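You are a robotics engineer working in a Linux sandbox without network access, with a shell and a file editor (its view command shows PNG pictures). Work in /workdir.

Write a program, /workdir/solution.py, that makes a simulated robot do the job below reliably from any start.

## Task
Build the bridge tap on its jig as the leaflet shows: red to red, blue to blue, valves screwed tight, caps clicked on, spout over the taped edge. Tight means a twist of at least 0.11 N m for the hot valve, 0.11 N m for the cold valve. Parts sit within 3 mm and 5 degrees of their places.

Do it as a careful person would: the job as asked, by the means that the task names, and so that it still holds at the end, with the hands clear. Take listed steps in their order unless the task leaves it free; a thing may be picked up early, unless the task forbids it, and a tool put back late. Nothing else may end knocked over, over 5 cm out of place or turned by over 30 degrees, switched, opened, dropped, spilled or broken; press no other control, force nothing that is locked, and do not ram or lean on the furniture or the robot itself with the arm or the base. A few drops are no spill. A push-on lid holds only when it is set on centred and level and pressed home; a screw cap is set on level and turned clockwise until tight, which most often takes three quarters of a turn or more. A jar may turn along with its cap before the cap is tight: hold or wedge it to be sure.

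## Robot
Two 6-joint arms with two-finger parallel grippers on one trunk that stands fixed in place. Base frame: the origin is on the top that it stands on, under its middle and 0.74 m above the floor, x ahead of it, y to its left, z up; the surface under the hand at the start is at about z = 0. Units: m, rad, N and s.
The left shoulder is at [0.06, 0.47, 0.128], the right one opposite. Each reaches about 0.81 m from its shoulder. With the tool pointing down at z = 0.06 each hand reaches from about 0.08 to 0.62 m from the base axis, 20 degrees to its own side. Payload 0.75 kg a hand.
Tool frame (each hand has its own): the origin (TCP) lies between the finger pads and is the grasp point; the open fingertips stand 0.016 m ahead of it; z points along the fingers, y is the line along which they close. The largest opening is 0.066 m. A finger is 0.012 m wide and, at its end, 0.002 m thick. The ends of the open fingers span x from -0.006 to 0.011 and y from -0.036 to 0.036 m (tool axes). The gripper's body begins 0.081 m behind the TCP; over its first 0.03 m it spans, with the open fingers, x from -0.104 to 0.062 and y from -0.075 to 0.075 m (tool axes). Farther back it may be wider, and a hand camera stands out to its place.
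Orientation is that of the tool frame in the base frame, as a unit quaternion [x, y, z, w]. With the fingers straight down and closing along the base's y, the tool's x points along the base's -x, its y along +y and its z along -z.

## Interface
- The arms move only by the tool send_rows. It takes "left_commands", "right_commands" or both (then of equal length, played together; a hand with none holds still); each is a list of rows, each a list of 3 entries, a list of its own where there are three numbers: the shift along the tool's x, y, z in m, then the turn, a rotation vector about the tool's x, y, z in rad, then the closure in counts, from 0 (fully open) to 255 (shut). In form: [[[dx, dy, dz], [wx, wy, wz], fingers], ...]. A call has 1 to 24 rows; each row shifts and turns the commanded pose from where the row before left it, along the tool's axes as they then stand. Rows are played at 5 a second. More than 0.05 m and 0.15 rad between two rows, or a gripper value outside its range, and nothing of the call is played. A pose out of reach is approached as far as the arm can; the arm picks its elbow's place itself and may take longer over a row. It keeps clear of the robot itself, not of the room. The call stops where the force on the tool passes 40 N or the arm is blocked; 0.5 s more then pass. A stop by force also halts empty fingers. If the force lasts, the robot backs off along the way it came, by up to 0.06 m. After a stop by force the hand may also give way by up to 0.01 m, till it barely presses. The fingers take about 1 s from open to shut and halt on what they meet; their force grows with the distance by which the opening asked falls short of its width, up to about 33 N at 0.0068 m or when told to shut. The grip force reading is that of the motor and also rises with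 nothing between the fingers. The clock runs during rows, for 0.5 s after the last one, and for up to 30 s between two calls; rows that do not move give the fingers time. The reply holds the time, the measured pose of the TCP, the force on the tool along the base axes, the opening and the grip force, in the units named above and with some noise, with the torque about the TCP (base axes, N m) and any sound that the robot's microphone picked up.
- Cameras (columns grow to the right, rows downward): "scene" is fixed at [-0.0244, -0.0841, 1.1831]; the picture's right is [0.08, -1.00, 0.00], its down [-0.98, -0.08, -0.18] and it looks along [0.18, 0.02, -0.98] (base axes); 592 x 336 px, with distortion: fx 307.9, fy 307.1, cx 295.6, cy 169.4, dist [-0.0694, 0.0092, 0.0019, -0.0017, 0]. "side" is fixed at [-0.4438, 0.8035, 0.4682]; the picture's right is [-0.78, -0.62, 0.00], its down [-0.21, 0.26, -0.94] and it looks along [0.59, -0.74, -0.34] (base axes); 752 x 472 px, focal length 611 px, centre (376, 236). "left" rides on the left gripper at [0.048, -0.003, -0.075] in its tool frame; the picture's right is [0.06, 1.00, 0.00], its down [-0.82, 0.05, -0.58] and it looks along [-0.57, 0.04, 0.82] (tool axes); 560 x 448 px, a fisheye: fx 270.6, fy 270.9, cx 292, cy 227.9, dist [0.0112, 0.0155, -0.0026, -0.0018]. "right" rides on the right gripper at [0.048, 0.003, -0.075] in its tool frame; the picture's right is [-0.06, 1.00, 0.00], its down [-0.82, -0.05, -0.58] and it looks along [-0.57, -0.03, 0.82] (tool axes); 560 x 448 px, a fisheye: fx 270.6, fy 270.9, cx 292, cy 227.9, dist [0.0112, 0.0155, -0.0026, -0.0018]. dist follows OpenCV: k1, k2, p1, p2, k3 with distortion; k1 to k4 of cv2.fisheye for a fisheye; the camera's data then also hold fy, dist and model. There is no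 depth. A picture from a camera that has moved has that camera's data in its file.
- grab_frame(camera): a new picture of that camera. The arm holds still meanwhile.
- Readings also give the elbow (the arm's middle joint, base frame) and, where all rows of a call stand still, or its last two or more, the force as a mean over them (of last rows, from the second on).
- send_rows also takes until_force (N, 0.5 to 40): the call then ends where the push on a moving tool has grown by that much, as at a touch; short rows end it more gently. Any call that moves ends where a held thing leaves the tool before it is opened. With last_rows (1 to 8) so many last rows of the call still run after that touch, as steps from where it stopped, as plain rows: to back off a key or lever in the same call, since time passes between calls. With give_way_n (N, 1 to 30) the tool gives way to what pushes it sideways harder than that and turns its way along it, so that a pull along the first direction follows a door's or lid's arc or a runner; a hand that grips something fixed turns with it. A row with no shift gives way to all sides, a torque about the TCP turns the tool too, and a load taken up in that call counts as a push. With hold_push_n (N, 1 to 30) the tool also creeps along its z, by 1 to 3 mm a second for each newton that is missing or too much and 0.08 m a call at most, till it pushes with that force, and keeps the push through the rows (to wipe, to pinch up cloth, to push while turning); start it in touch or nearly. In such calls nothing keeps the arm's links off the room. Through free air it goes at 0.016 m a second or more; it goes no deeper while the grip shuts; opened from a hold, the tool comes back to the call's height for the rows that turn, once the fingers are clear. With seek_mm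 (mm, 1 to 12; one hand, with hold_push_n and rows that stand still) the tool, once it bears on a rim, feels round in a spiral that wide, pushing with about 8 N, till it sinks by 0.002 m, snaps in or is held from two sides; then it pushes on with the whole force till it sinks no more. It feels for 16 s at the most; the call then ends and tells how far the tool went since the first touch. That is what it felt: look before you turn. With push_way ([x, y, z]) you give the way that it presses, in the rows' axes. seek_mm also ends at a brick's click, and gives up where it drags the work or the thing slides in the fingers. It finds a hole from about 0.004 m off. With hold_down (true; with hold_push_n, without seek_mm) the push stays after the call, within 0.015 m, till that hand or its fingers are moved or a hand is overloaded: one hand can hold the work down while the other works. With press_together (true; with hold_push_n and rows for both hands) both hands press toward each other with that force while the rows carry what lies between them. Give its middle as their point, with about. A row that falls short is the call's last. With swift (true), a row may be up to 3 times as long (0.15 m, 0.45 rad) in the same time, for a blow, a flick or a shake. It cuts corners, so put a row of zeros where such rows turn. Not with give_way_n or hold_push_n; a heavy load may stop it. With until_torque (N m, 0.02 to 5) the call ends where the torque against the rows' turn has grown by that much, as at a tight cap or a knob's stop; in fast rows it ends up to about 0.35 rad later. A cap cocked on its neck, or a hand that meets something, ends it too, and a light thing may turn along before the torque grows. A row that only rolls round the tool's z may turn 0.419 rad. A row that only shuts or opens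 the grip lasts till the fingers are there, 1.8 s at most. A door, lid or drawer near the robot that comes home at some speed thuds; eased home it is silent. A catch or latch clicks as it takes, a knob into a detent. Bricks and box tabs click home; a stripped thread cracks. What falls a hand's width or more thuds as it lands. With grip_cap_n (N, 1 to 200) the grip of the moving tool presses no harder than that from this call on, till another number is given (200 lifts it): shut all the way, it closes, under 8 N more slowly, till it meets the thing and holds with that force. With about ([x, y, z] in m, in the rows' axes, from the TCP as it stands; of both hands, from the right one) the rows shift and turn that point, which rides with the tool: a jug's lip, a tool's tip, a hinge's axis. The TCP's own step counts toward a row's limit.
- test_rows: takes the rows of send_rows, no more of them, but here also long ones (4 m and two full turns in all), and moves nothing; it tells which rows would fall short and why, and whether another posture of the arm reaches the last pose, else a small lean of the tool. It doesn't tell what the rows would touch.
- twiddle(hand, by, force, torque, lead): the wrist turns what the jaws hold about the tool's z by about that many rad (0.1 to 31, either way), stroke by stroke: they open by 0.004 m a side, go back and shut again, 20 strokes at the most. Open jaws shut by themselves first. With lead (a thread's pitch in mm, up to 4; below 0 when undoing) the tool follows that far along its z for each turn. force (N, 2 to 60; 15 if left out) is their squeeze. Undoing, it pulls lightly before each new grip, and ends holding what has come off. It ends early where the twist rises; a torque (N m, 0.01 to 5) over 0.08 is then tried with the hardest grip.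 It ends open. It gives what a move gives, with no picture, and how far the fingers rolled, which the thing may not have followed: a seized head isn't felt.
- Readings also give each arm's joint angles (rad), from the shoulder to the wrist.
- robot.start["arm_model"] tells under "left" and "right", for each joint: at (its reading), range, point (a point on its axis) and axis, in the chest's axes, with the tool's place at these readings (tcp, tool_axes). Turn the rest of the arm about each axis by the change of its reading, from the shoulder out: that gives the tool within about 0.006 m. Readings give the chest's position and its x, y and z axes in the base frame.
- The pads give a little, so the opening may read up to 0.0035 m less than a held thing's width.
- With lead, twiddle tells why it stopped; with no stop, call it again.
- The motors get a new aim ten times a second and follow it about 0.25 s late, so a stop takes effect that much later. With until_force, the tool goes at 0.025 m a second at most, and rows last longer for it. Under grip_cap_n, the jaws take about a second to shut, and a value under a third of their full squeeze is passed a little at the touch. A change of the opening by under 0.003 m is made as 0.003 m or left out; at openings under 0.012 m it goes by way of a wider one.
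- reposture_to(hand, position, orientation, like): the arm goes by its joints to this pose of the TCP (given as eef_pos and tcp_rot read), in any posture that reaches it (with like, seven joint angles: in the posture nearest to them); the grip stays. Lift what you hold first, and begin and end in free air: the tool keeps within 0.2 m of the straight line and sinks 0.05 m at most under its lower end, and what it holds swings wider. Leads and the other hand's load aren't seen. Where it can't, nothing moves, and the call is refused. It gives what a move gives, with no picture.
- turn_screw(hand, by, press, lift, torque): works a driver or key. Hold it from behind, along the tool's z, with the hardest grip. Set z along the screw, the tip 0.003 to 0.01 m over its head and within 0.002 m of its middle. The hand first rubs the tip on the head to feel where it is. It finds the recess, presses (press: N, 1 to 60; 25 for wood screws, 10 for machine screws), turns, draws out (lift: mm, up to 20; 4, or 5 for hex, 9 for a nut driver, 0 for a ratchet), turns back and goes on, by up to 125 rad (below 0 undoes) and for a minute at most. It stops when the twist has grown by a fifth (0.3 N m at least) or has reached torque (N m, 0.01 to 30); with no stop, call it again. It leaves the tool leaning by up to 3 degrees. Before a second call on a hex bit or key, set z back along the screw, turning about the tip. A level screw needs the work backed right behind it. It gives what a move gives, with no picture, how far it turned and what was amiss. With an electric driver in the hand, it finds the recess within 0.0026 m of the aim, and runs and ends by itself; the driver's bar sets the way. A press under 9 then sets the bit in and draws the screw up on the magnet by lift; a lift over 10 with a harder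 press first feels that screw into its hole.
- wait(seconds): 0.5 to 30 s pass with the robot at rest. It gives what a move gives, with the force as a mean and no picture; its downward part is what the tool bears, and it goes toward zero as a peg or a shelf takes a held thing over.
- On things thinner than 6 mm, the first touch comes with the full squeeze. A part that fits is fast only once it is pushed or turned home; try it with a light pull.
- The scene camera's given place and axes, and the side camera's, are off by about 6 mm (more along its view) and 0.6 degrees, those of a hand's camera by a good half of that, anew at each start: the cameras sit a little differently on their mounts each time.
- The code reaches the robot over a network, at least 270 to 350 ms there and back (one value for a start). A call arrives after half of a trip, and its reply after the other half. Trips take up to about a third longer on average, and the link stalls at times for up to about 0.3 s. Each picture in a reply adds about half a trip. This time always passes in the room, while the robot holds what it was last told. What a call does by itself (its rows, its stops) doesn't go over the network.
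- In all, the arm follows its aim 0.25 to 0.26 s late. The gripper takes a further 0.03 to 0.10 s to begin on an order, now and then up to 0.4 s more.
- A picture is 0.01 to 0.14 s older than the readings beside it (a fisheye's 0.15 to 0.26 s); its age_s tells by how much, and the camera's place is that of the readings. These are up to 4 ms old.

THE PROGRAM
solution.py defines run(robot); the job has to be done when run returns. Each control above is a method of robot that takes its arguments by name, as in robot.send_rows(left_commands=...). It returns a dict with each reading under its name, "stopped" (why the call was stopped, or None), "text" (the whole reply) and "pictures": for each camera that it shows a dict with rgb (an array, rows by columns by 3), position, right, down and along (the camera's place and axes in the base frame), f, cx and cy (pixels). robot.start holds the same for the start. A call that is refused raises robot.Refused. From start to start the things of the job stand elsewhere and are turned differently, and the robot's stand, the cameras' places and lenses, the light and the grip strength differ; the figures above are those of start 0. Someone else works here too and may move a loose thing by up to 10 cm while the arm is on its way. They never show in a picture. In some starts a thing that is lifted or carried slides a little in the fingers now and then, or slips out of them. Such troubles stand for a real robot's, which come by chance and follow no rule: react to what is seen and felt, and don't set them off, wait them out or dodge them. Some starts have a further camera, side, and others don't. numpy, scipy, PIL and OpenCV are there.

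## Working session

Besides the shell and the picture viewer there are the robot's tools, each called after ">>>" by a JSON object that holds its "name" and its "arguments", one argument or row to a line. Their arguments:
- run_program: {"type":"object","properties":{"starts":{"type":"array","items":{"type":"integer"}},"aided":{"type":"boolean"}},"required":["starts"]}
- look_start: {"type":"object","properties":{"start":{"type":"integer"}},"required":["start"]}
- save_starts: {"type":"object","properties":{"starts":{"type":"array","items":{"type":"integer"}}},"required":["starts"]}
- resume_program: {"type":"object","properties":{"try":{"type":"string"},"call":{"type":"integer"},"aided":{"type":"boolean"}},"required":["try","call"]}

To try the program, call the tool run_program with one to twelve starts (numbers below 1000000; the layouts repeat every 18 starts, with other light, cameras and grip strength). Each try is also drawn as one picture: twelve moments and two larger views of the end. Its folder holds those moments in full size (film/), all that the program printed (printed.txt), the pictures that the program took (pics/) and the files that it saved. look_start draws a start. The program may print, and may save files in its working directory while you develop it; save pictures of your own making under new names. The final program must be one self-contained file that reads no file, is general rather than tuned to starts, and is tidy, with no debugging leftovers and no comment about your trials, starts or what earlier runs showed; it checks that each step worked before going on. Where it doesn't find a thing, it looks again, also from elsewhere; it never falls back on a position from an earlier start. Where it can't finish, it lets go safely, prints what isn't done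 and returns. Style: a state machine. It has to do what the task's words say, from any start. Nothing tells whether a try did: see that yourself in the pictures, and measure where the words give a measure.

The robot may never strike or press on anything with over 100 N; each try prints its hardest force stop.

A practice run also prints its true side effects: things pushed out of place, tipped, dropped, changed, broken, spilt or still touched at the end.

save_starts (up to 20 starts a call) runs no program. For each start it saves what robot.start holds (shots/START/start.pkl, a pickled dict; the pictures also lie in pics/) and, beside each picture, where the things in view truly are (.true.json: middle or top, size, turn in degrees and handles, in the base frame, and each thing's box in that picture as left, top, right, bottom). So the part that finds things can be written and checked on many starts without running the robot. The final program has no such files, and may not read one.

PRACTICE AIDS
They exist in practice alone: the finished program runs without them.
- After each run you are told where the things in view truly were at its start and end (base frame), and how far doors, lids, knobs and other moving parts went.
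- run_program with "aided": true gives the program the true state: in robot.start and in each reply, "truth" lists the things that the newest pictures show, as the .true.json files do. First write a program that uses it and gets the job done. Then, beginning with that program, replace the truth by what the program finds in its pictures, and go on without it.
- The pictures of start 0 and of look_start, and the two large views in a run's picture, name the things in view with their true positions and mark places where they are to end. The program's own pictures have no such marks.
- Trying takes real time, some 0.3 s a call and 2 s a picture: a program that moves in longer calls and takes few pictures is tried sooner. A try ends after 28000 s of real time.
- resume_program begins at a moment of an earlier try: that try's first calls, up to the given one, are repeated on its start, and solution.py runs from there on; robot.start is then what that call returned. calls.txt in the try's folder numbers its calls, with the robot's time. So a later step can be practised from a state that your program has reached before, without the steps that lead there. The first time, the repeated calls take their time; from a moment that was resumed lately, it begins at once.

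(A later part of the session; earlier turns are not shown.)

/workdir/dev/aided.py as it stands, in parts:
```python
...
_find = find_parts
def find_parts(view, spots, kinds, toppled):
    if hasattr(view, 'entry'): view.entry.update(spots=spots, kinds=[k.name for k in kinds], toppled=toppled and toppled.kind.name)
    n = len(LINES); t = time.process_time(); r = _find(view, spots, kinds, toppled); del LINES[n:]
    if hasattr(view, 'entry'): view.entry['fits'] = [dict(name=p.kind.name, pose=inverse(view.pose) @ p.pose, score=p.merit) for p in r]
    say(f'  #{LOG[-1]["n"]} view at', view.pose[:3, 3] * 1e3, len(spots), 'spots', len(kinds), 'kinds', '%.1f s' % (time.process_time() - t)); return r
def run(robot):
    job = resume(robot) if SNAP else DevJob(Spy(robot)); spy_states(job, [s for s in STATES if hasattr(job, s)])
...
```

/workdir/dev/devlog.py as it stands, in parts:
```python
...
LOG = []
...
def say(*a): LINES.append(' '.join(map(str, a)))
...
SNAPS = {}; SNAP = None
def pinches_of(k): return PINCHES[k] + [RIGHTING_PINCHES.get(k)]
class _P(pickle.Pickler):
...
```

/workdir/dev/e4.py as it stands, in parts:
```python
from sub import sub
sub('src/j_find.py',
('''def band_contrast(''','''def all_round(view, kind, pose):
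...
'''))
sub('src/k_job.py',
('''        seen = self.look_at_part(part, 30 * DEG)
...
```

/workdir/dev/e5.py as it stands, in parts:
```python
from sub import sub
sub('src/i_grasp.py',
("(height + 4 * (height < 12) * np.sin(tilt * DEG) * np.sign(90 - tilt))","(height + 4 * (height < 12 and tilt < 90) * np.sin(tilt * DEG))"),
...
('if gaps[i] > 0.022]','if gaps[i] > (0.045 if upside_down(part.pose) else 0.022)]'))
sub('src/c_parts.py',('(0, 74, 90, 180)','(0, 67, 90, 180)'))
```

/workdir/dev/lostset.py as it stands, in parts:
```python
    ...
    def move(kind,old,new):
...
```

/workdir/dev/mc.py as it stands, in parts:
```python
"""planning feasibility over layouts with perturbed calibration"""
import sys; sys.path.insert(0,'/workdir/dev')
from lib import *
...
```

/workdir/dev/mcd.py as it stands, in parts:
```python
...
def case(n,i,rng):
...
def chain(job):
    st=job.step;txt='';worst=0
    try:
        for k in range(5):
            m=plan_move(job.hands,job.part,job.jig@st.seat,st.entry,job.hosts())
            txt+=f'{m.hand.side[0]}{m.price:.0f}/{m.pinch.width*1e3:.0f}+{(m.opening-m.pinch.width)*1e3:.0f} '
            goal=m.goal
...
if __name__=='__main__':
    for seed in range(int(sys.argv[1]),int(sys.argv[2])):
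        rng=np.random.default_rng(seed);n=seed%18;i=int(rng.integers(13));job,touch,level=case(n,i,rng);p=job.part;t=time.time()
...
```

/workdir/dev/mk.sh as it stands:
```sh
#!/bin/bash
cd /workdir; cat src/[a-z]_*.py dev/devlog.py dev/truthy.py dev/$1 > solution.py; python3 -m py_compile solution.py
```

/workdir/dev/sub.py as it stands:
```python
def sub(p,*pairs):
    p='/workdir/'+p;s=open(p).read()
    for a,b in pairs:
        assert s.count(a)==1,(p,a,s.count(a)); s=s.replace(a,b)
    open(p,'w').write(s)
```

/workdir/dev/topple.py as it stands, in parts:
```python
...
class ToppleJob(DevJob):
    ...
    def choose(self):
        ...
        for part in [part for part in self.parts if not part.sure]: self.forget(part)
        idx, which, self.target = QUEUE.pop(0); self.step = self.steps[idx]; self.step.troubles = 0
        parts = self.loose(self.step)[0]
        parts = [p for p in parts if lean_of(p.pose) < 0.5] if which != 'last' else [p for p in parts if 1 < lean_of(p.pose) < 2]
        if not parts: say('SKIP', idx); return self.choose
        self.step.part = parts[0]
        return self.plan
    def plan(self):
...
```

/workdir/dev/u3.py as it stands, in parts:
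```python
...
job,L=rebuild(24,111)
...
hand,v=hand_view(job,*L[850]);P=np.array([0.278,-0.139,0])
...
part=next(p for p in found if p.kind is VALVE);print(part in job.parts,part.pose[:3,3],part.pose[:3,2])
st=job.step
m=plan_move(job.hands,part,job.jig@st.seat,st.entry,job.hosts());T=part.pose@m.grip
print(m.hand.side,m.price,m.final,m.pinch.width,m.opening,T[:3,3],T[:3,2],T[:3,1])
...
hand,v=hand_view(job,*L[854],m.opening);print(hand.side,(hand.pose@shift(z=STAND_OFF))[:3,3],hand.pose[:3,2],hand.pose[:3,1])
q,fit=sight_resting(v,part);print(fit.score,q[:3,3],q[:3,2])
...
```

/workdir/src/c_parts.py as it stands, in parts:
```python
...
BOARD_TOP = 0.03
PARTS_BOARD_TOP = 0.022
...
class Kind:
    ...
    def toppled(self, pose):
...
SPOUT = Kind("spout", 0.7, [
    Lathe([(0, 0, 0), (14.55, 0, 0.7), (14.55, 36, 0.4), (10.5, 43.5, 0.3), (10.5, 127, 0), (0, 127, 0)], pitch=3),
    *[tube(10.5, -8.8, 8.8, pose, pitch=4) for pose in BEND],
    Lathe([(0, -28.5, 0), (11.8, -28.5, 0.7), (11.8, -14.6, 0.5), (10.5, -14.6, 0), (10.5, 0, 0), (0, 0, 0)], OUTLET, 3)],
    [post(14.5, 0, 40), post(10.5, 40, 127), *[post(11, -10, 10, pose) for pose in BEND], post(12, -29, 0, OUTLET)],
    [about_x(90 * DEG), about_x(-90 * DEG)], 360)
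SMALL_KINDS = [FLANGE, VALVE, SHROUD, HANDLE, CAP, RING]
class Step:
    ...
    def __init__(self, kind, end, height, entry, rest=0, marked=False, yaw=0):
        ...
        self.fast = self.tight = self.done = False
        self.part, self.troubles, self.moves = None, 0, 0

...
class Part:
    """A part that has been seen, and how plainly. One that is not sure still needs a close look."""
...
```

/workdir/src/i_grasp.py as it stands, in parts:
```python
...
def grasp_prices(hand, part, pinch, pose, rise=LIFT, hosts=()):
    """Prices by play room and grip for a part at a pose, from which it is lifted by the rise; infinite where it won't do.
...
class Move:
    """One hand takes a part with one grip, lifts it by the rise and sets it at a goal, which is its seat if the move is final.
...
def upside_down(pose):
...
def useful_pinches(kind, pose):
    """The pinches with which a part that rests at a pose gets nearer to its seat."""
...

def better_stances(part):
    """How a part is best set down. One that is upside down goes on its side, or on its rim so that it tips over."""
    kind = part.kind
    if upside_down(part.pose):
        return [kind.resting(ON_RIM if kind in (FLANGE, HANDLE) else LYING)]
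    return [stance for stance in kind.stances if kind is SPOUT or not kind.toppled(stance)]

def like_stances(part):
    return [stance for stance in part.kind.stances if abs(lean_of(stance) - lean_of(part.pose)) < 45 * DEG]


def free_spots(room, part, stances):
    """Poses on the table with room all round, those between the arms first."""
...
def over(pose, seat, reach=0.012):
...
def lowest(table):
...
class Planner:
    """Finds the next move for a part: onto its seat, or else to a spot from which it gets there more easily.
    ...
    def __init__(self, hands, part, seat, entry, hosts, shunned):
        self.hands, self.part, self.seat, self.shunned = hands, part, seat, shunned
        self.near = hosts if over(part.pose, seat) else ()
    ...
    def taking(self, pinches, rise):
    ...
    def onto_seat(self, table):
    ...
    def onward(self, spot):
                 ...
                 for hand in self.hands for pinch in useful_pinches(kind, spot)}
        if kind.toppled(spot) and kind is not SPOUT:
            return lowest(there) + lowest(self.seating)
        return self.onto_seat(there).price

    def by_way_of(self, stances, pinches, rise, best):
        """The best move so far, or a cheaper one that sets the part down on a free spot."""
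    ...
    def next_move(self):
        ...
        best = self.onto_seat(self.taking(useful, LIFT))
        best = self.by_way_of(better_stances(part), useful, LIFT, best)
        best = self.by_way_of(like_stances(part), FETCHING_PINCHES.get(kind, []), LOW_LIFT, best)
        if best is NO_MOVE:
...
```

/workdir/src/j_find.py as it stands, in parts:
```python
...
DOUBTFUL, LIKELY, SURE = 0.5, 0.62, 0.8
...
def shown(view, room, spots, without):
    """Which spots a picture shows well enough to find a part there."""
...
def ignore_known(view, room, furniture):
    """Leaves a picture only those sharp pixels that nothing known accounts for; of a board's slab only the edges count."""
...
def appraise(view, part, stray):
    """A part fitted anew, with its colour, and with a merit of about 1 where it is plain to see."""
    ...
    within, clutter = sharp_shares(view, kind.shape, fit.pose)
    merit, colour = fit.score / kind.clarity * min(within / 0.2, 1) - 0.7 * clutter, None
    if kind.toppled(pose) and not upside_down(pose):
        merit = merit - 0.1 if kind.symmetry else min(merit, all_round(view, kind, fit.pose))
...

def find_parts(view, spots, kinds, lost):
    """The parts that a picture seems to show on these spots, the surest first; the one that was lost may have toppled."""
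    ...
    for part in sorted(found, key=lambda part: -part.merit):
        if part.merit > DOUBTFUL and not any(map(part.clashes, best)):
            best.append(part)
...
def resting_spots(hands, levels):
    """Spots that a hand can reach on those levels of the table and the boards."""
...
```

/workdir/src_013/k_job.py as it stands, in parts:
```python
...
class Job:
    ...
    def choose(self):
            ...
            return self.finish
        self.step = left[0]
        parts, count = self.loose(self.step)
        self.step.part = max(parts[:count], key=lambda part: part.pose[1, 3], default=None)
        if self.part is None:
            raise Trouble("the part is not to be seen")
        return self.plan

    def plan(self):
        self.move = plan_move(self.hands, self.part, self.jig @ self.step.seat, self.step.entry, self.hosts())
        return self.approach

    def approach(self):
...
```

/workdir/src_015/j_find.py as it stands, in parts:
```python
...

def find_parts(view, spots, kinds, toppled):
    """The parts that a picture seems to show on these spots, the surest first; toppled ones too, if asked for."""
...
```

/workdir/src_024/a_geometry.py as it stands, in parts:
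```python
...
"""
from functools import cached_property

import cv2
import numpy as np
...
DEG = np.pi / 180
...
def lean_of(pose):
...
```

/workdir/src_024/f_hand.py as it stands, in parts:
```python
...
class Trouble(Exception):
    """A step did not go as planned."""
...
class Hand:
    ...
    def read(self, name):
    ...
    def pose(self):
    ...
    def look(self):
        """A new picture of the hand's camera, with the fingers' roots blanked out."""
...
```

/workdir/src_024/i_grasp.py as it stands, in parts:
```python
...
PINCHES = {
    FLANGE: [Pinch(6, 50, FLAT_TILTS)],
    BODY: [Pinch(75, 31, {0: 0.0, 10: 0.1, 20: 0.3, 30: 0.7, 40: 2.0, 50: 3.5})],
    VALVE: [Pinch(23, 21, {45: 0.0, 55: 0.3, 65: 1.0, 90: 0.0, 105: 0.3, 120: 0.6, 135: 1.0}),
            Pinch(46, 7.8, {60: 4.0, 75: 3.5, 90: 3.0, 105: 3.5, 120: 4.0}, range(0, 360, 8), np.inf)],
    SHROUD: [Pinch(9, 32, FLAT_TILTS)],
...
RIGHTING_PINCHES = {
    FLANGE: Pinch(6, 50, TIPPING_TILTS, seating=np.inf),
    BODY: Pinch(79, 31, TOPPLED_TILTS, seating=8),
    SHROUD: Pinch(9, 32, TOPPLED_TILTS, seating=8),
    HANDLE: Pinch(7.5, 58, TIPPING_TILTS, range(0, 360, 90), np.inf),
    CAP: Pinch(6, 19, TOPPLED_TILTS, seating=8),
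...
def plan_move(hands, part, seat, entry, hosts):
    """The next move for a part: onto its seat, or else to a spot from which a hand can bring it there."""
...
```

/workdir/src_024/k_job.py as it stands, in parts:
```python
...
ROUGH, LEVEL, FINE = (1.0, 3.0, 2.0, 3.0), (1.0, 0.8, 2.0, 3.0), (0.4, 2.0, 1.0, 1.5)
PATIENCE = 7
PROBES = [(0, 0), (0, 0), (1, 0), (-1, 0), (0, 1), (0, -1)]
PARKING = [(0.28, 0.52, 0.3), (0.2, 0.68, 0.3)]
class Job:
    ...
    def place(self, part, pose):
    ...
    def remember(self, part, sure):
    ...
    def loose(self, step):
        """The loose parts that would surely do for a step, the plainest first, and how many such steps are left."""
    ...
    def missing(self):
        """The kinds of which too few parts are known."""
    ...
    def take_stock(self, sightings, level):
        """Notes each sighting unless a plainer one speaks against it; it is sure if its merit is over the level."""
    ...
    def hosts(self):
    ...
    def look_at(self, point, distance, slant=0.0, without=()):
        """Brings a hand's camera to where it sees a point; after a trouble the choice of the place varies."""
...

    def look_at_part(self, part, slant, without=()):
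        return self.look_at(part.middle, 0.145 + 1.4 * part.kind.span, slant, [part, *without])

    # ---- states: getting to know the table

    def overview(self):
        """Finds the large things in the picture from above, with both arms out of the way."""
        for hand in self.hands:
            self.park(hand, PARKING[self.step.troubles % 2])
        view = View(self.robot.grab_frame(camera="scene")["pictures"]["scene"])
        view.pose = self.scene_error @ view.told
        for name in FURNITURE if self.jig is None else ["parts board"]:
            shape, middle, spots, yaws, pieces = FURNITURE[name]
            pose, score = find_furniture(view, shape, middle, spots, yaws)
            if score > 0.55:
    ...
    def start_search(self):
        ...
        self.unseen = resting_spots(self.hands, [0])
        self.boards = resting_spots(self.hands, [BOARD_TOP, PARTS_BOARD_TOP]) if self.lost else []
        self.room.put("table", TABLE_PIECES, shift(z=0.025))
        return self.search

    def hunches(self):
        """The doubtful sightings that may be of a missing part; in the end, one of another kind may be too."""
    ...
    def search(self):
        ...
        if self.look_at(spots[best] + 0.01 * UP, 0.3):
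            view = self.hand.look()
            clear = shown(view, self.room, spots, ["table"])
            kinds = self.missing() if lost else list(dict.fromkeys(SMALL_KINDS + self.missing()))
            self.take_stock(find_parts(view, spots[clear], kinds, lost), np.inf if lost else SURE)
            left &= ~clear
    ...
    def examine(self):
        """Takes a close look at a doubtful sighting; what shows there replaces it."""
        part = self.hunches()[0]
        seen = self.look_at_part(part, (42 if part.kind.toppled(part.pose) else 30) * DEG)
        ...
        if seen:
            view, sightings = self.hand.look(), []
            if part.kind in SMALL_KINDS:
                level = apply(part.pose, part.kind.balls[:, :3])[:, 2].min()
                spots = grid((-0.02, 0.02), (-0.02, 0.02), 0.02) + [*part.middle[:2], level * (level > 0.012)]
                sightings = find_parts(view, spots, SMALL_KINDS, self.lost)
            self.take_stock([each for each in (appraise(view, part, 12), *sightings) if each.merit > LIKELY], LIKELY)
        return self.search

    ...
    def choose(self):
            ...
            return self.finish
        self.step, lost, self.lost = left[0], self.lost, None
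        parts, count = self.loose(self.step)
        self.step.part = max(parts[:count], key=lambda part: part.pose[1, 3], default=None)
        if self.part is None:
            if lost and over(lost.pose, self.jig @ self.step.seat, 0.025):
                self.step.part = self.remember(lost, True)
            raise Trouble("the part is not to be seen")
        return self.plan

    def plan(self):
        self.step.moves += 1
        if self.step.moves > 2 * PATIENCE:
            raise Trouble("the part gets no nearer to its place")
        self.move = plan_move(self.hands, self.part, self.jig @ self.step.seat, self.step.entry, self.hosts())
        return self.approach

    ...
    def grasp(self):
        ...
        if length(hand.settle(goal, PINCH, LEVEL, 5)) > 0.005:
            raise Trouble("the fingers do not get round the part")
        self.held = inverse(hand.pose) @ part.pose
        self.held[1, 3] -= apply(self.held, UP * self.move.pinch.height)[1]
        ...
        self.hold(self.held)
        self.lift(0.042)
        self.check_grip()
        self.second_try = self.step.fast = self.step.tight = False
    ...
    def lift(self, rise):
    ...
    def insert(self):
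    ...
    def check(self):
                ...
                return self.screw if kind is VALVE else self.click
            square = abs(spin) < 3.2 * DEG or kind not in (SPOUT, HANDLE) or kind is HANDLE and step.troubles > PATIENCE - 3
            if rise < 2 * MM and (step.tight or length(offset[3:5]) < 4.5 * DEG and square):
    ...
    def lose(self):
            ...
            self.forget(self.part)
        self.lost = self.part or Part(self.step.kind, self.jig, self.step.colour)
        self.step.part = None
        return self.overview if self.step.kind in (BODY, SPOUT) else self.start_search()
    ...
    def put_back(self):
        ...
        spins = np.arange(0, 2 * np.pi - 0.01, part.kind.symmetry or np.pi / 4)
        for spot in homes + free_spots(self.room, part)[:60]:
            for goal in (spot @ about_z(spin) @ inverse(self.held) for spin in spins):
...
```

```bash
cd /workdir && cat > /tmp/e2.py <<'EOF'
import sys; sys.path.insert(0,'/workdir/dev')
from sub import sub
sub('src/a_geometry.py',("from functools import cached_property\n","from functools import cached_property\nfrom types import SimpleNamespace\n"))
sub('src/c_parts.py',("self.part, self.troubles, self.moves = None, 0, 0","self.part, self.troubles, self.moves, self.searches, self.shunned = None, 0, 0, 0, []"))
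sub('src/j_find.py',
("""    merit, colour = fit.score / kind.clarity * min(within / 0.2, 1) - 0.7 * clutter, None
""","""    merit, colour = fit.score / kind.clarity * (min(within / 0.2, 1) if kind in SMALL_KINDS else 1) - 0.7 * clutter, None
"""),
("""def find_parts(view, spots, kinds, lost):""","""def find_parts(view, spots, kinds, lost, least=DOUBTFUL):"""),
("""        if part.merit > DOUBTFUL and not any(map(part.clashes, best)):""","""        if part.merit > least and not any(map(part.clashes, best)):"""),
)
sub('src/k_job.py',
("PATIENCE = 7\n","PATIENCE = 9\n"),
("""    def look_at_part(self, part, slant, without=()):
        return self.look_at(part.middle, 0.145 + 1.4 * part.kind.span, slant, [part, *without])
""","""    def look_at_part(self, part, slant, without=()):
        return self.look_at(part.middle, 0.145 + 1.4 * part.kind.span, slant, [part, *without])

    def survey(self):
        \"\"\"A picture in which to look for parts; a lost one may lie close to other things, so these are left out.\"\"\"
        view = self.hand.look()
        if self.lost:
            ignore_known(view, self.room, self.furniture)
        return view

    def lenient(self, level):
        \"\"\"The merit asked of a sighting sinks with each search that was in vain.\"\"\"
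        return level - 0.05 * min(self.step.searches, 2)
"""),
("""        self.boards = resting_spots(self.hands, [BOARD_TOP, PARTS_BOARD_TOP]) if self.lost else []
""","""        self.boards = resting_spots(self.hands, [BOARD_TOP, PARTS_BOARD_TOP]) if self.lost else []
        for parts, count in map(self.loose, self.steps):
            for surplus in parts[count:]:
                surplus.sure = False
"""),
("""            view = self.hand.look()
            clear = shown(view, self.room, spots, ["table"])
""","""            view = self.survey()
            clear = shown(view, self.room, spots, ["table"])
"""),
("""find_parts(view, spots[clear], kinds, lost), np.inf if lost else SURE)""","""find_parts(view, spots[clear], kinds, lost, self.lenient(DOUBTFUL)), np.inf if lost else SURE)"""),
('''        """Takes a close look at a doubtful sighting; what shows there replaces it."""
''','''        """Takes a close look at a doubtful sighting. What shows there replaces it, if it is missed or plain to see."""
'''),
("""            view, sightings = self.hand.look(), []
""","""            view, missing = self.survey(), self.missing()
            sightings = [appraise(view, part, 12)]
"""),
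("""                sightings = find_parts(view, spots, SMALL_KINDS, self.lost)
            self.take_stock([each for each in (appraise(view, part, 12), *sightings) if each.merit > LIKELY], LIKELY)
""","""                sightings += [each for kind in SMALL_KINDS for each in find_parts(view, spots, [kind], self.lost)]
            self.take_stock([each for each in sightings if each.merit > (self.lenient(LIKELY) if each.kind in missing else SURE)], 0)
"""),
("""        self.step, lost, self.lost = left[0], self.lost, None
        parts, count = self.loose(self.step)
        self.step.part = max(parts[:count], key=lambda part: part.pose[1, 3], default=None)
        if self.part is None:
            if lost and over(lost.pose, self.jig @ self.step.seat, 0.025):
                self.step.part = self.remember(lost, True)
            raise Trouble("the part is not to be seen")
        return self.plan
""","""        self.step = left[0]
        parts, count = self.loose(self.step)
        self.step.part = max(parts[:count], key=lambda part: part.pose[1, 3], default=None)
        if self.part is None:
            self.step.searches += 1
            if self.lost and over(self.lost.pose, self.jig @ self.step.seat, 0.025):
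                self.step.part, self.lost = self.remember(self.lost, True), None
            raise Trouble("the part is not to be seen")
        self.lost = None
        return self.plan
"""),
("""        self.step.moves += 1
        if self.step.moves > 2 * PATIENCE:
            raise Trouble("the part gets no nearer to its place")
        self.move = plan_move(self.hands, self.part, self.jig @ self.step.seat, self.step.entry, self.hosts())
""","""        step = self.step
        step.moves += 1
        if step.moves > 2 * PATIENCE:
            raise Trouble("the part gets no nearer to its place")
        self.move = Planner(self.hands, self.part, self.jig @ step.seat, step.entry, self.hosts(), step.shunned).next_move()
"""),
("""            raise Trouble("the fingers do not get round the part")
""","""            self.step.shunned.append((hand, self.move.pinch))
            raise Trouble("the fingers do not get round the part")
"""),
("        self.lift(0.042)\n","        self.lift(self.move.rise + 0.002)\n"),
("step.troubles > PATIENCE - 3","step.troubles > PATIENCE // 2"),
("        self.lost = self.part or Part(self.step.kind, self.jig, self.step.colour)\n","        self.lost = self.part or self.lost or Part(self.step.kind, self.jig, self.step.colour)\n"),
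("free_spots(self.room, part)[:60]","free_spots(self.room, part, like_stances(part) or better_stances(part))[:60]"),
)
sub('dev/devlog.py',
("def pinches_of(k): return PINCHES[k] + [RIGHTING_PINCHES.get(k)]","def pinches_of(k): return sum((d.get(k, []) for d in (PINCHES, RAISING_PINCHES, TIPPING_PINCHES, FETCHING_PINCHES)), [])"),
("def find_parts(view, spots, kinds, toppled):","def find_parts(view, spots, kinds, toppled, *least):"),
("r = _find(view, spots, kinds, toppled)","r = _find(view, spots, kinds, toppled, *least)"),
("view.entry['fits'] = [dict(","view.entry['found'] = view.entry.get('found', []) + [dict("),
("    say(f'  #{LOG[-1][\"n\"]} view at'","    if len(kinds) > 1 or len(spots) > 9: say(f'  #{LOG[-1][\"n\"]} view at'"),
)
for f in ('dev/mc.py','dev/mcd.py'):
    sub(f,("plan_move(job.hands,job.part,job.jig@st.seat,st.entry,job.hosts())","Planner(job.hands,job.part,job.jig@st.seat,st.entry,job.hosts(),[]).next_move()"))
sub('dev/u3.py',("plan_move(job.hands,part,job.jig@st.seat,st.entry,job.hosts())","Planner(job.hands,part,job.jig@st.seat,st.entry,job.hosts(),[]).next_move()"))
EOF
python3 /tmp/e2.py; head -c 900 dev/mc_old1.txt; wc -l dev/mc_old*.txt; cut -d' ' -f1 dev/mc_old1.txt | tr '\n' ' '; cut -d' ' -f1 dev/mc_old2.txt | tr '\n' ' '; cd dev; export OMP_NUM_THREADS=1; time python3 mc.py 1 0 1
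```

```text
56
0 l1 l0 l0 r5r1(l t0 m0.77 b0) l3(r t0 m0.58 b0) l0 r1 l0 r1 r3l0(l t0 m0.58 b0) l1(r t0 m0.37 b40) l3 r2
1 l1 l2 l1 r2(l t0 m0.66 b0) r5r1(r t0 m0.80 b0) l0 r0 r1 r3 l0(l t0 m0.46 b20) r1(r t0 m0.62 b0) r1 r2
2 l0 r0 l1 r1(l t0 m0.63 b0) r2(r t0 m0.60 b0) l0 r2 r3l0 r1 l0(l t0 m0.43 b20) r0(r t0 m0.39 b40) r1 r2
3 l0 l0 l1 l4(l t0 m0.78 b0) r6l1(l t0 m0.52 b0) l0 l1 l2 r1 l0(l t0 m0.59 b0) r1(l t0 m0.28 b50) l0 r2
4 l0 l0 l0 r5r1(l t0 m0.73 b0) l3(r t0 m0.57 b0) l0 r0 r3l0 r1 l0(l t0 m0.55 b0) r1(r t0 m0.36 b40) l0 r2
5 l0 r0 l1 r1(l t0 m0.65 b0) r5r1(r t0 m0.63 b0) l0 r1 r3l0 r1 r3(l t0 m0.45 b20) l3(r t0 m0.43 b20) l0 r2
6 l0 l0 l1 l2(l t0 m0.73 b0) r6l1(r t0 m0.61 b0) l0 r0 l2 r0 r5(l t0 m0.54 b0) r0(r t0 m0.41 b40) l0 r2
7 l0 l2 l2 r1(l t0 m0.61 b0) l3(r t0 m0.76 b0) l0 r0 r3 r1 r1(l t0 m0.40 b40) r1(r t0 m0.57 b0) l1 r2
8 l0 r1 l1 l11l1(l t0 m0.67 b0) r2(r t0 m0.68 b0) l0 r0 r4l  10 dev/mc_old1.txt
  10 dev/mc_old2.txt
  20 total
56 0 1 2 3 4 5 6 7 8 56 9 10 11 12 13 14 15 16 17 56Traceback (most recent call last):
  File "/tmp/e2.py", line 92, in <module>
    sub('dev/devlog.py',
    ~~~^^^^^^^^^^^^^^^^^
    ("def pinches_of(k): return PINCHES[k] + [RIGHTING_PINCHES.get(k)]","def pinches_of(k): return sum((d.get(k, []) for d in (PINCHES, RAISING_PINCHES, TIPPING_PINCHES, FETCHING_PINCHES)), [])"),
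    ^^^^^^^^^^^^^^^^^^^^^^^^^^^^^^^^^^^^^^^^^^^^^^^^^^^^^^^^^^^^^^^^^^^^^^^^^^^^^^^^^^^^^^^^^^^^^^^^^^^^^^^^^^^^^^^^^^^^^^^^^^^^^^^^^^^^^^^^^^^^^^^^^^^^^^^^^^^^^^^^^^^^^^^^^^^^^^^^^^^^^^^^^^^^^^^^
    ...<3 lines>...
    ("    say(f'  #{LOG[-1][\"n\"]} view at'","    if len(kinds) > 1 or len(spots) > 9: say(f'  #{LOG[-1][\"n\"]} view at'"),
    ^^^^^^^^^^^^^^^^^^^^^^^^^^^^^^^^^^^^^^^^^^^^^^^^^^^^^^^^^^^^^^^^^^^^^^^^^^^^^^^^^^^^^^^^^^^^^^^^^^^^^^^^^^^^^^^^^^^^^^^^^
    )
    ^
  File "/workdir/dev/sub.py", line 4, in sub
    assert s.count(a)==1,(p,a,s.count(a)); s=s.replace(a,b)
           ^^^^^^^^^^^^^
AssertionError: ('/workdir/dev/devlog.py', 'def find_parts(view, spots, kinds, toppled):', 0)
Traceback (most recent call last):
  File "/workdir/dev/mc.py", line 55, in <module>
    for k in range(int(sys.argv[1])): print(n,' '.join(trial(n,rng)),flush=True)
                                                       ~~~~~^^^^^^^
  File "/workdir/dev/mc.py", line 37, in trial
    m=plan_move(job.hands,job.part,job.jig@st.seat,st.entry,job.hosts())
      ^^^^^^^^^
NameError: name 'plan_move' is not defined

real	0m1.655s
user	0m0.957s
sys	0m0.189s
```

```bash
cd /workdir && cat > /tmp/e3.py <<'EOF'
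import sys; sys.path.insert(0,'/workdir/dev')
from sub import sub
sub('dev/devlog.py',
("def pinches_of(k): return PINCHES[k] + [RIGHTING_PINCHES.get(k)]","def pinches_of(k): return sum((d.get(k, []) for d in (PINCHES, RAISING_PINCHES, TIPPING_PINCHES, FETCHING_PINCHES)), [])"))
sub('dev/aided.py',
("def find_parts(view, spots, kinds, toppled):","def find_parts(view, spots, kinds, toppled, *least):"),
("r = _find(view, spots, kinds, toppled)","r = _find(view, spots, kinds, toppled, *least)"),
("view.entry['fits'] = [dict(","view.entry['fits'] = view.entry['found'] = view.entry.get('found', []) + [dict("),
("    say(f'  #{LOG[-1][\"n\"]} view at'","    if len(kinds) > 1 or len(spots) > 9: say(f'  #{LOG[-1][\"n\"]} view at'"),
("'%.1f s' % (time.process_time() - t)); return r","'%.1f s' % (time.process_time() - t))\n    return r"),
)
for f in ('dev/mc.py','dev/mcd.py'):
    sub(f,("plan_move(job.hands,job.part,job.jig@st.seat,st.entry,job.hosts())","Planner(job.hands,job.part,job.jig@st.seat,st.entry,job.hosts(),[]).next_move()"))
sub('dev/u3.py',("plan_move(job.hands,part,job.jig@st.seat,st.entry,job.hosts())","Planner(job.hands,part,job.jig@st.seat,st.entry,job.hosts(),[]).next_move()"))
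EOF
python3 /tmp/e3.py; cd dev; export OMP_NUM_THREADS=1; (python3 mc.py 1 0 1 2 3 4 5 6 7 8 > mc_new1.txt 2>&1 &  python3 mc.py 1 9 10 11 12 13 14 15 16 17 > mc_new2.txt 2>&1; wait); diff <(cat mc_old1.txt mc_old2.txt) <(cat mc_new1.txt mc_new2.txt)
```

```text
(no output)
```

```bash
cd /workdir/dev && python3 - <<'EOF'
s=open('mcd.py').read()
s=s.replace("for seed in range(int(sys.argv[1]),int(sys.argv[2])):","for seed in (range(int(sys.argv[1]),int(sys.argv[2])) if len(sys.argv)==3 else map(int,sys.argv[1:])):")
open('mcd.py','w').write(s)
EOF
export OMP_NUM_THREADS=1; (timeout 550 python3 mcd.py 8 10 31 41 46 58 73 85 89 92 > m1.txt 2>&1 & timeout 550 python3 mcd.py 102 103 151 153 159 165 171 192 219 224 > m2.txt 2>&1; wait); cat m1.txt m2.txt
```

```text
8 index_cap lean 180 free level 30 at [283.   6.] jig [-2. 10.] l16/19+15 r5/19+15 l4/19+15 l0/19+15  12s
10 index_cap lean 180 touch level 0 at [220. -58.] jig [ -70. -104.] r8/19+15 l10/19+15  24s
31 cross_handle lean 180 touch level 30 at [381.  60.] jig [39. 58.] l16/21+15 l13/21+15 l13/21+15 l13/21+15 l13/21+15 LOOP 44s
41 cross_handle lean 180 touch level 0 at [ 307. -178.] jig [ -36. -179.] r14/21+15 r5/58+15 r0/21+15  2s
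46 valve_shroud lean 90 free level 0 at [191. 105.] jig [-102.   57.] l14/32+15 l5/32+15 r0/32+15  5s
58 valve_shroud lean 90 free level 0 at [205. -36.] jig [-91. -80.] l15/32+15 r5/32+15 r0/32+15  6s
73 index_cap lean 90 free level 0 at [  56. -261.] jig [-184. -207.] r14/19+15 l5/19+15 r0/19+15  15s
85 index_cap lean 180 free level 30 at [302. -50.] jig [-38. -49.] l7/19+15 r5/19+15 l0/19+15  8s
89 bearing_ring lean 0 free level 30 at [356. -19.] jig [ 12. -18.] r16/31+15 r1/31+15  3s
92 valve_shroud lean 180 free level 0 at [439. 165.] jig [ 91. 165.] l5/32+15 r5/32+15  2s
102 valve_shroud lean 180 free level 0 at [109. -11.] jig [-239.  -16.] l5/32+15 r5/32+15  3s
103 cross_handle lean 180 touch level 30 at [353. -36.] jig [ 14. -37.] FAIL 0s
151 index_cap lean 0 free level 30 at [282. -77.] jig [ -7. -23.] r15/19+15 l0/19+15  5s
153 index_cap lean 90 free level 0 at [ 250. -164.] jig [ -87. -163.] r14/19+15 l5/19+15 l0/19+15  5s
159 bearing_ring lean 0 free level 30 at [342. -22.] jig [  6. -24.] r15/31+15 l0/31+15  3s
165 cross_handle lean 180 touch level 30 at [290. 137.] jig [ 1. 36.] FAIL 0s
171 index_cap lean 90 touch level 30 at [316. -64.] jig [-20. -63.] l16/19+15 r5/19+15 r0/19+15  9s
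192 index_cap lean 180 touch level 30 at [ 321. -110.] jig [ -25. -113.] r8/19+15 l5/19+15 r0/19+15  7s
219 base_flange lean 180 free level 0 at [382.  28.] jig [ 95. -74.] l13/50+15 l5/50+15 r0/50+15  17s
224 index_cap lean 90 touch level 0 at [ 288. -162.] jig [   0. -160.] r16/19+15 l5/19+15 r0/19+15  10s
```

```bash
cd /workdir/dev && cat > v1.py <<'EOF'
from mcd import *
seed=31
rng=np.random.default_rng(seed);n=seed%18;i=int(rng.integers(13));job,touch,level=case(n,i,rng);p=job.part;st=job.step
for k in range(2):
    P=Planner(job.hands,job.part,job.jig@st.seat,st.entry,job.hosts(),[])
    m=P.next_move();print(m.hand.side,m.price,m.goal[:3,3]);job.place(p,m.goal)
    P=Planner(job.hands,job.part,job.jig@st.seat,st.entry,job.hosts(),[])
    t=P.taking(useful_pinches(p.kind,p.pose),LIFT);print({h.side:lowest({(h,pi):v}) for (h,pi),v in t.items()},lowest(P.seating))
    S=free_spots(job.room,p,better_stances(p));print(len(S))
    b=P.by_way_of(better_stances(p),useful_pinches(p.kind,p.pose),LIFT,NO_MOVE);print(b.price)
    for (h,pi),v in t.items():
        r=[(round(Move(p.kind,h,pi,v,grasp_prices(h,p,pi,s),s).price,1),(s[:2,3]*1e3).round().tolist()) for s in S]
        print(h.side,sorted((x[0],i,x[1]) for i,x in enumerate(r))[:6])
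EOF
OMP_NUM_THREADS=1 python3 v1.py
```

```text
left 15.759786181617523 [0.135 0.    0.016]
{'left': np.float64(0.8872635624915686), 'right': np.float64(0.8867518103491776)} 0.13705413787099283
779
inf
left [(np.float64(inf), 0, [128.0, 0.0]), (np.float64(inf), 1, [142.0, 0.0]), (np.float64(inf), 2, [130.0, -5.0]), (np.float64(inf), 3, [130.0, 5.0]), (np.float64(inf), 4, [163.0, 0.0]), (np.float64(inf), 5, [140.0, -5.0])]
right [(np.float64(inf), 0, [128.0, 0.0]), (np.float64(inf), 1, [142.0, 0.0]), (np.float64(inf), 2, [130.0, -5.0]), (np.float64(inf), 3, [130.0, 5.0]), (np.float64(inf), 4, [163.0, 0.0]), (np.float64(inf), 5, [140.0, -5.0])]
left 13.194848037165876 [0.135 0.    0.016]
{'left': np.float64(0.8872635624915686), 'right': np.float64(0.8867518103491776)} 0.13705413787099283
779
inf
left [(np.float64(inf), 0, [128.0, 0.0]), (np.float64(inf), 1, [142.0, 0.0]), (np.float64(inf), 2, [130.0, -5.0]), (np.float64(inf), 3, [130.0, 5.0]), (np.float64(inf), 4, [163.0, 0.0]), (np.float64(inf), 5, [140.0, -5.0])]
right [(np.float64(inf), 0, [128.0, 0.0]), (np.float64(inf), 1, [142.0, 0.0]), (np.float64(inf), 2, [130.0, -5.0]), (np.float64(inf), 3, [130.0, 5.0]), (np.float64(inf), 4, [163.0, 0.0]), (np.float64(inf), 5, [140.0, -5.0])]
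```

```bash
cd /workdir && cat > /tmp/e4.py <<'EOF'
import sys; sys.path.insert(0,'/workdir/dev')
from sub import sub
sub('src/i_grasp.py',
('''def better_stances(part):
    """How a part is best set down. One that is upside down goes on its side, or on its rim so that it tips over."""
    kind = part.kind
    if upside_down(part.pose):
''','''def better_stances(kind, pose):
    """How a part is best set down. One that is upside down goes on its side, or on its rim so that it tips over."""
    if upside_down(pose):
'''),
('''def like_stances(part):
    return [stance for stance in part.kind.stances if abs(lean_of(stance) - lean_of(part.pose)) < 45 * DEG]
''','''def like_stances(kind, pose):
    return [stance for stance in kind.stances if abs(lean_of(stance) - lean_of(pose)) < 45 * DEG]
'''),
("self.hands, self.part, self.seat, self.shunned = hands, part, seat, shunned","self.hands, self.part, self.seat, self.shunned, self.righting = hands, part, seat, shunned, {}"),
('''        if kind.toppled(spot) and kind is not SPOUT:
            return lowest(there) + lowest(self.seating)
        return self.onto_seat(there).price
''','''        if kind is SPOUT or not kind.toppled(spot):
            return self.onto_seat(there).price
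        for hand, pinch in there.keys() - self.righting.keys():
            goals = free_spots(hand.room, self.part, better_stances(kind, spot))[:400:7] or [spot]
            self.righting[hand, pinch] = np.min([grasp_prices(hand, self.part, pinch, goal) for goal in goals], axis=0)
        return min(Move(kind, *way, there[way], self.righting[way], spot).price for way in there) + lowest(self.seating)
'''),
("self.by_way_of(better_stances(part), useful","self.by_way_of(better_stances(kind, part.pose), useful"),
("self.by_way_of(like_stances(part), FETCHING","self.by_way_of(like_stances(kind, part.pose), FETCHING"),
)
sub('src/k_job.py',
("""        for spot in homes + free_spots(self.room, part, like_stances(part) or better_stances(part))[:60]:
""","""        stances = like_stances(part.kind, part.pose) or better_stances(part.kind, part.pose)
        for spot in homes + free_spots(self.room, part, stances)[:60]:
"""))
EOF
python3 /tmp/e4.py; cd dev; export OMP_NUM_THREADS=1; (timeout 570 python3 mcd.py 31 8 10 41 46 58 73 85 92 102 153 171 192 219 224 > m1.txt 2>&1 & timeout 570 python3 mcd.py 300 400 > m2.txt 2>&1; wait); cat m1.txt; grep -c . m2.txt; grep -E "FAIL|LOOP|Error|/[0-9]+\+4" m2.txt
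```

```text
31 cross_handle lean 180 touch level 30 at [381.  60.] jig [39. 58.] l16/21+15 l4/58+15 l0/21+15  5s
8 index_cap lean 180 free level 30 at [283.   6.] jig [-2. 10.] l16/19+15 r5/19+15 l4/19+15 l0/19+15  23s
10 index_cap lean 180 touch level 0 at [220. -58.] jig [ -70. -104.] l7/19+15 r4/19+15 r0/19+15  20s
41 cross_handle lean 180 touch level 0 at [ 307. -178.] jig [ -36. -179.] r15/21+15 r5/58+15 r0/21+15  4s
46 valve_shroud lean 90 free level 0 at [191. 105.] jig [-102.   57.] l14/32+15 l5/32+15 r0/32+15  12s
58 valve_shroud lean 90 free level 0 at [205. -36.] jig [-91. -80.] r15/32+15 l5/32+15 r0/32+15  13s
73 index_cap lean 90 free level 0 at [  56. -261.] jig [-184. -207.] r14/19+15 l5/19+15 r0/19+15  22s
85 index_cap lean 180 free level 30 at [302. -50.] jig [-38. -49.] l8/19+15 r5/19+15 l0/19+15  16s
92 valve_shroud lean 180 free level 0 at [439. 165.] jig [ 91. 165.] l5/32+15 r5/32+15  6s
102 valve_shroud lean 180 free level 0 at [109. -11.] jig [-239.  -16.] l5/32+15 r5/32+15 l0/32+15  9s
153 index_cap lean 90 free level 0 at [ 250. -164.] jig [ -87. -163.] r14/19+15 l5/19+15 l0/19+15  12s
171 index_cap lean 90 touch level 30 at [316. -64.] jig [-20. -63.] l17/19+15 r5/19+15 r0/19+15  16s
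192 index_cap lean 180 touch level 30 at [ 321. -110.] jig [ -25. -113.] r8/19+15 l5/19+15 r0/19+15  12s
219 base_flange lean 180 free level 0 at [382.  28.] jig [ 95. -74.] l13/50+15 l5/50+15 r0/50+15  15s
224 index_cap lean 90 touch level 0 at [ 288. -162.] jig [   0. -160.] r17/19+15 l5/19+15 r0/19+15  13s
100
313 valve lean 90 free level 30 at [321. -45.] jig [27.  7.] r19/8+4 l1/21+15  32s
323 index_cap lean 90 touch level 0 at [ 333. -161.] jig [ -16. -162.] r30/19+4 l4/19+15 r0/19+15  15s
```

```bash
cd /workdir/dev && export OMP_NUM_THREADS=1 && sed -i '/^hand,v=hand_view(job,\*L\[854\]/,$d' u3.py && python3 u3.py; cat fake.py | head -60
```

```text
True [ 0.255 -0.16   0.016] [ 0.729  0.65  -0.212]
right 13.154883721778843 False 0.0078 0.0158 [ 0.287 -0.129  0.019] [ 0.309  0.115 -0.944] [-0.681  0.72  -0.135]
left 0.021 [[inf, inf, inf, inf, inf, inf, inf], [inf, inf, inf, inf, inf, inf, inf], [inf, inf, inf, inf, inf, inf, inf], [inf, inf, inf, inf, inf, inf, inf]]
left 0.0078 [[inf, inf, inf, inf, inf], [inf, inf, inf, inf, inf], [inf, inf, inf, inf, inf], [inf, inf, 16.5, 16.1, 19.0]]
right 0.021 [[inf, inf, inf, inf, inf, inf, inf], [inf, inf, inf, inf, inf, inf, inf], [inf, inf, inf, inf, inf, inf, inf], [inf, inf, inf, 15.7, inf, inf, inf]]
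right 0.0078 [[inf, inf, inf, inf, inf], [inf, inf, inf, 5.4, 4.4], [inf, inf, inf, 6.9, 5.9], [inf, inf, 17.0, 15.3, 14.2]]
"""a kinematic stand-in for catching plain errors before a real run"""
import pickle,json,glob,sys,numpy as np,time
from scipy.spatial.transform import Rotation as Ro
G={'__name__':'sol'};exec(compile(open('/workdir/solution.py').read(),'solution.py','exec'),G)
class Fake:
    class Refused(Exception): pass
    def __init__(s,n):
        s.start=pickle.load(open(f'/workdir/shots/{n}/start.pkl','rb'));T={}
        for f in glob.glob(f'/workdir/shots/{n}/pics/*.true.json'):
            j=json.load(open(f))
            for t in (j if isinstance(j,list) else j['things']): T[(t['name'],tuple(t['centre']))]=t
        s.start['truth']=list(T.values());s.r=dict(s.start,stopped=None,pictures={});s.T={};s.M={};s.L={};s.turned=0
        for h in('left','right'):
            s.L[h]=G['Linkage'](s.start['arm_model'][h],np.array(s.start['chest position']))
            s.T[h]=A=s.L[h].forward(np.delete(s.r[h+'_joint angles'],2))
            p=s.start['pictures'][h];C=np.eye(4);C[:3,:3]=np.array([p['right'],p['down'],p['along']]).T;C[:3,3]=p['position'];s.M[h]=np.linalg.inv(A)@C
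        s.q={h:s.L[h].solve(s.T[h]) for h in s.T}
    def send_rows(s,**k):
        job=JOB[0];stop=None;s.r.pop('heard',None)
        for h in('left','right'):
            assert len(k.get(h+'_commands',[]))<=24
            for a,b,c in k.get(h+'_commands',[]):
                assert np.linalg.norm(a)<=0.05 and (np.linalg.norm(b)<=0.15 or (abs(b[2])<=0.419 and not any(a) and not any(b[:2])))
                D=np.eye(4);D[:3,:3]=Ro.from_rotvec(b).as_matrix();D[:3,3]=a;s.T[h]=s.T[h]@D;s.r['time']+=0.2
                q=s.L[h].solve(s.T[h]);P=next(x for x in job.hands if x.side==h).play;s.q[h]=np.clip(s.q[h],q-P,q+P)
                screwing=job.robot.tag.startswith('screw');s.turned*=screwing
                s.r[h+'_grip_width']=0.066*(1-c/255) if c<255 or job.robot.tag.startswith('click') else 0.0182 if screwing else job.move.pinch.width
                if screwing and c==255: s.turned+=b[2]
                s.r[h+'_wrist_torque']=[0,0,0.3*(s.turned>19)]
                if s.turned>19 and 'until_torque' in k: stop='torque';break
            if 'hold_push_n' in k and job.part.kind.name=='index cap': s.r['heard']='snap'
            if 'hold_push_n' in k and h+'_commands' in k and job.robot.tag.startswith('insert'): s.T[h]=G['shift'](z=job.step.rest-job.height())@s.L[h].forward(s.q[h]);s.q[h]=s.L[h].solve(s.T[h])
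            A=s.L[h].forward(s.q[h]);s.r[h+'_eef_pos']=A[:3,3].tolist();s.r[h+'_joint angles']=np.insert(s.q[h],2,0).tolist()
        return dict(s.r,stopped=stop)
    def wait(s,**k): return dict(s.r)
    def grab_frame(s,camera):
        p=dict(s.start['pictures'][camera])
        if camera in s.T:
            C=s.L[camera].forward(s.q[camera])@s.M[camera];p.update(position=C[:3,3].tolist(),right=C[:3,0].tolist(),down=C[:3,1].tolist(),along=C[:3,2].tolist())
        return dict(pictures={camera:p},truth=s.start['truth'])
JOB=[];_i=G['Job'].__init__
def init(self,robot): JOB.append(self);_i(self,robot)
G['Job'].__init__=init
G['_search']=lambda view,shape,guess,*a,**k:G['Fit'](guess,0.8,100)
G['Calibration'].add_fingers=lambda *a:None
G['Calibration'].add_jig=lambda s,h,*a:s.sightings[h].append(0)
G['sight_seated']=lambda v,k,seat,*a:(seat,G['Fit'](seat,0.8,100))
def fake_find(view,spots,kinds,toppled):
    return [p for p in G['true_parts'](JOB[0].robot.start['truth']) if p.kind in kinds and p.kind is not G['SPOUT'] and len(spots) and np.linalg.norm((spots-p.middle)[:,:2],axis=1).min()<0.02]
G['_find']=fake_find;G['appraise']=lambda v,p,s:G['Part'](p.kind,p.pose,p.colour,1.1);G['band_contrast']=lambda *a:0.3;G['View'].tint=lambda *a:0
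G['_seated']=G['sight_seated']
G['sight_seated']=lambda v,k,seat,*a:(G['SEATED'].append(np.zeros(6)) or seat,G['Fit'](seat,0.8,100))
if __name__=='__main__':
    import os;os.chdir('/tmp');t=time.time();G['run'](Fake(int(sys.argv[1])));print('cpu %.0f'%(time.time()-t))
```

```bash
cd /workdir && cat dev/off.py dev/topple.py dev/truthy.py; ls runs | tail -30; wc -l runs/024_start111/calls.txt runs/024_start114/calls.txt; cat runs/024_start111/printed.txt runs/024_start114/printed.txt
```

```text
# offline access to the pictures of a clean run
from lib import *
import glob as _g
def pics(run,s):
    out=[]
    for f in sorted(_g.glob(f'/workdir/runs/{run:03d}_start{s}/pics/*.json'),key=lambda f:int(os.path.basename(f).split('_')[0])):
        n,cam=os.path.basename(f)[:-5].split('_');p=json.load(open(f));p['file']=f[:-5]+'.png';out.append((int(n),cam,p))
    return out
def view_of(p):
    p=dict(p);p['rgb']=cv2.imread(p['file'])[:,:,::-1];return View(p)
class StartOnly:
    Refused=RuntimeError
    def __init__(s,n): s.start=pickle.load(open(f'/workdir/shots/{n}/start.pkl','rb'))
def hand_view(job,cam,p,opening=FULL_OPENING):
    hand=job.hands[cam=='right'];pic=dict(p);pic['rgb']=cv2.imread(p['file'])[:,:,::-1]
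    hand.joints=hand.linkage.solve(View(pic).told@inverse(hand.given_mount));hand.reply[cam+'_grip_width']=opening
    hand.robot.grab_frame=lambda camera:dict(pictures={camera:pic})
    return hand,hand.look()
def rebuild(run,s):
    """a Job with the furniture and the calibration of a clean run"""
    f=f'/workdir/dev/cal_{run}_{s}.pkl';job=Job(StartOnly(s));L=pics(run,s)
    if not os.path.exists(f):
        v=view_of(next(p for n,c,p in L if c=='scene' and n>0));F={k:find_furniture(v,*FURNITURE[k][:4])[0] for k in FURNITURE}
        cal=Calibration(job.hands,F['jig']);cnt={'left':0,'right':0};last=None
        for n,c,p in L:
            if n==0 or c not in cnt: continue
            if cnt[c]>=7 or (c=='left' and cnt['right']): continue
            cnt[c]+=1;hand,v=hand_view(job,c,p)
            if len(cal.mounts[hand])<2: cal.add_fingers(hand,v)
            cal.add_jig(hand,v,JIG)
        E=cal.jig@inverse(F['jig']);pickle.dump((cal.jig,{k:E@x for k,x in F.items()},[h.errors for h in job.hands]),open(f,'wb'))
    job.jig,job.furniture,errs=pickle.load(open(f,'rb'))
    for h,e in zip(job.hands,errs): h.errors=e
    for k,x in job.furniture.items(): job.room.put(k,FURNITURE[k][-1],x)
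    return job,{n:(c,p) for n,c,p in L}
QUEUE = [(0, 0, 106), (7, 0, 106), (5, 0, 90), (9, 0, 90), (5, 1, 90), (10, 0, 90), (5, 'last', 180), (10, 'last', 180)]
class ToppleJob(DevJob):
    target = None
    def choose(self):
        if not QUEUE:
            self.target = None; say('QUEUE DONE'); return None
        self.room.put("table", TABLE_PIECES); self.lost = None
        for part in [part for part in self.parts if not part.sure]: self.forget(part)
        idx, which, self.target = QUEUE.pop(0); self.step = self.steps[idx]; self.step.troubles = 0
        parts = self.loose(self.step)[0]
        parts = [p for p in parts if lean_of(p.pose) < 0.5] if which != 'last' else [p for p in parts if 1 < lean_of(p.pose) < 2]
        if not parts: say('SKIP', idx); return self.choose
        self.step.part = parts[0]
        return self.plan
    def plan(self):
        part = self.part; kind = part.kind; pinch = RIGHTING_PINCHES[kind]; moves = []
        rest = kind.resting(about_y(self.target * DEG))
        spots = [s @ inverse(resting_poses(part)[0]) for s in free_spots(self.room, part)[:200:7]]
        for hand in self.hands:
            taking = grasp_prices(hand, part, pinch, part.pose)
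            for spot in spots[:12]:
                for yaw in range(0, 360, 45):
                    goal = shift(*spot[:2, 3]) @ about_z(yaw * DEG) @ rest
                    moves.append(Move(hand, kind, pinch, taking, grasp_prices(hand, part, pinch, goal), goal, False))
        self.move = cheapest(moves)
        if not np.isfinite(self.move.price): say('NO WAY'); return self.choose
        return self.approach
    def set_down(self):
        part = self.part; super().set_down(); self.step.part = part
        for distance, slant in ((0.3, 0), (0.3, 30), (0.2, 45), (0.17, 10), (0.17, 30)):
            self.step.troubles += 1
            if self.look_at(self.part.middle, distance, slant * DEG, [self.part]):
                self.robot.tag = 'photo:' + self.step.name; self.hand.look()
        self.step.troubles = 0
        t = truth_near(self, self.part.kind, self.part.middle); say('  NOW', t and (t['name'], t['centre'], t['tilt'], t['yaw']))
        return self.doubt()
_resume = resume
def resume(robot):
    job = _resume(robot); job.__class__ = ToppleJob; job.boards = []; return job
KINDS = {'tap body': BODY, 'base flange': FLANGE, 'valve shroud': SHROUD, 'cross handle': HANDLE, 'bearing ring': RING, 'swan-neck spout': SPOUT, 'hot valve': VALVE, 'cold valve': VALVE, 'red index cap': CAP, 'blue index cap': CAP}
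def true_parts(T):
    out = []
    for t in T:
        k = KINDS.get(t['name']); F = shift(*t['centre'][:2]) @ about_z(t['yaw'] * DEG)
        if k is None: continue
        colour = 'red' if t['name'][:3] in ('hot', 'red') else 'blue' if t['name'][:4] in ('cold', 'blue') else None
        if k is BODY: F = F @ about_z(np.pi / 2)
        if k is VALVE: F = F @ shift(-0.031, 0, 0.0095) @ about_y(np.pi / 2)
        if k is SPOUT: F = F @ shift(0, 0.058, 0.0205) @ about_z(-np.pi / 2) @ about_y(3 * DEG)
        out.append(Part(k, F, colour))
    return out
def true_room(room, T):
    for t in T:
        F = shift(*t['centre'][:2]) @ about_z(t['yaw'] * DEG)
        if t['name'] == 'leaflet': room.put('leaflet', LEAFLET_PIECES, F @ about_z(np.pi / 2) @ shift(-0.097))
        if t['name'] == 'parts board': room.put('parts board', PARTS_BOARD_PIECES, F)
022_start81
022_start82
022_start83
022_start86
022_start87
022_start88
023_start101
023_start102
023_start103
023_start104
023_start106
023_start107
023_start90
023_start91
023_start93
023_start95
023_start97
023_start98
024_start108
024_start110
024_start111
024_start112
024_start114
024_start116
024_start117
024_start118
024_start121
024_start122
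024_start123
024_start125
  912 runs/024_start111/calls.txt
  957 runs/024_start114/calls.txt
 1869 total
valve (blue): the left arm did not arrive (stopped in row 20 (left hand): the held thing left the tool; the commanded pose is now the measured one)
valve (blue): the part is not to be seen
valve (blue): the part is not to be seen
valve (blue): the part is not to be seen
valve (blue): the part is not to be seen
valve (blue): the fingers do not get round the part
valve (blue): the part is not to be seen
Not done: valve (blue), valve shroud (red), valve shroud (blue), cross handle (red), cross handle (blue), index cap (red), index cap (blue), bearing ring, spout
base flange (blue): the part is not between the fingers
base flange (blue): the left arm did not arrive (stopped in row 6 (left hand): the held thing left the tool; the commanded pose is now the measured one)
base flange (blue): the part is not where it was
valve shroud (blue): the right arm did not arrive (stopped in row 10 (right hand): the held thing left the tool; the commanded pose is now the measured one)
valve shroud (blue): the part is not where it was
valve shroud (blue): no hand can bring the valve shroud to its place
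valve shroud (blue): the part is not to be seen
valve shroud (blue): the part is not to be seen
valve shroud (blue): the part is not to be seen
valve shroud (blue): the part is not to be seen
Not done: valve shroud (blue), cross handle (red), cross handle (blue), index cap (red), index cap (blue), bearing ring, spout
```

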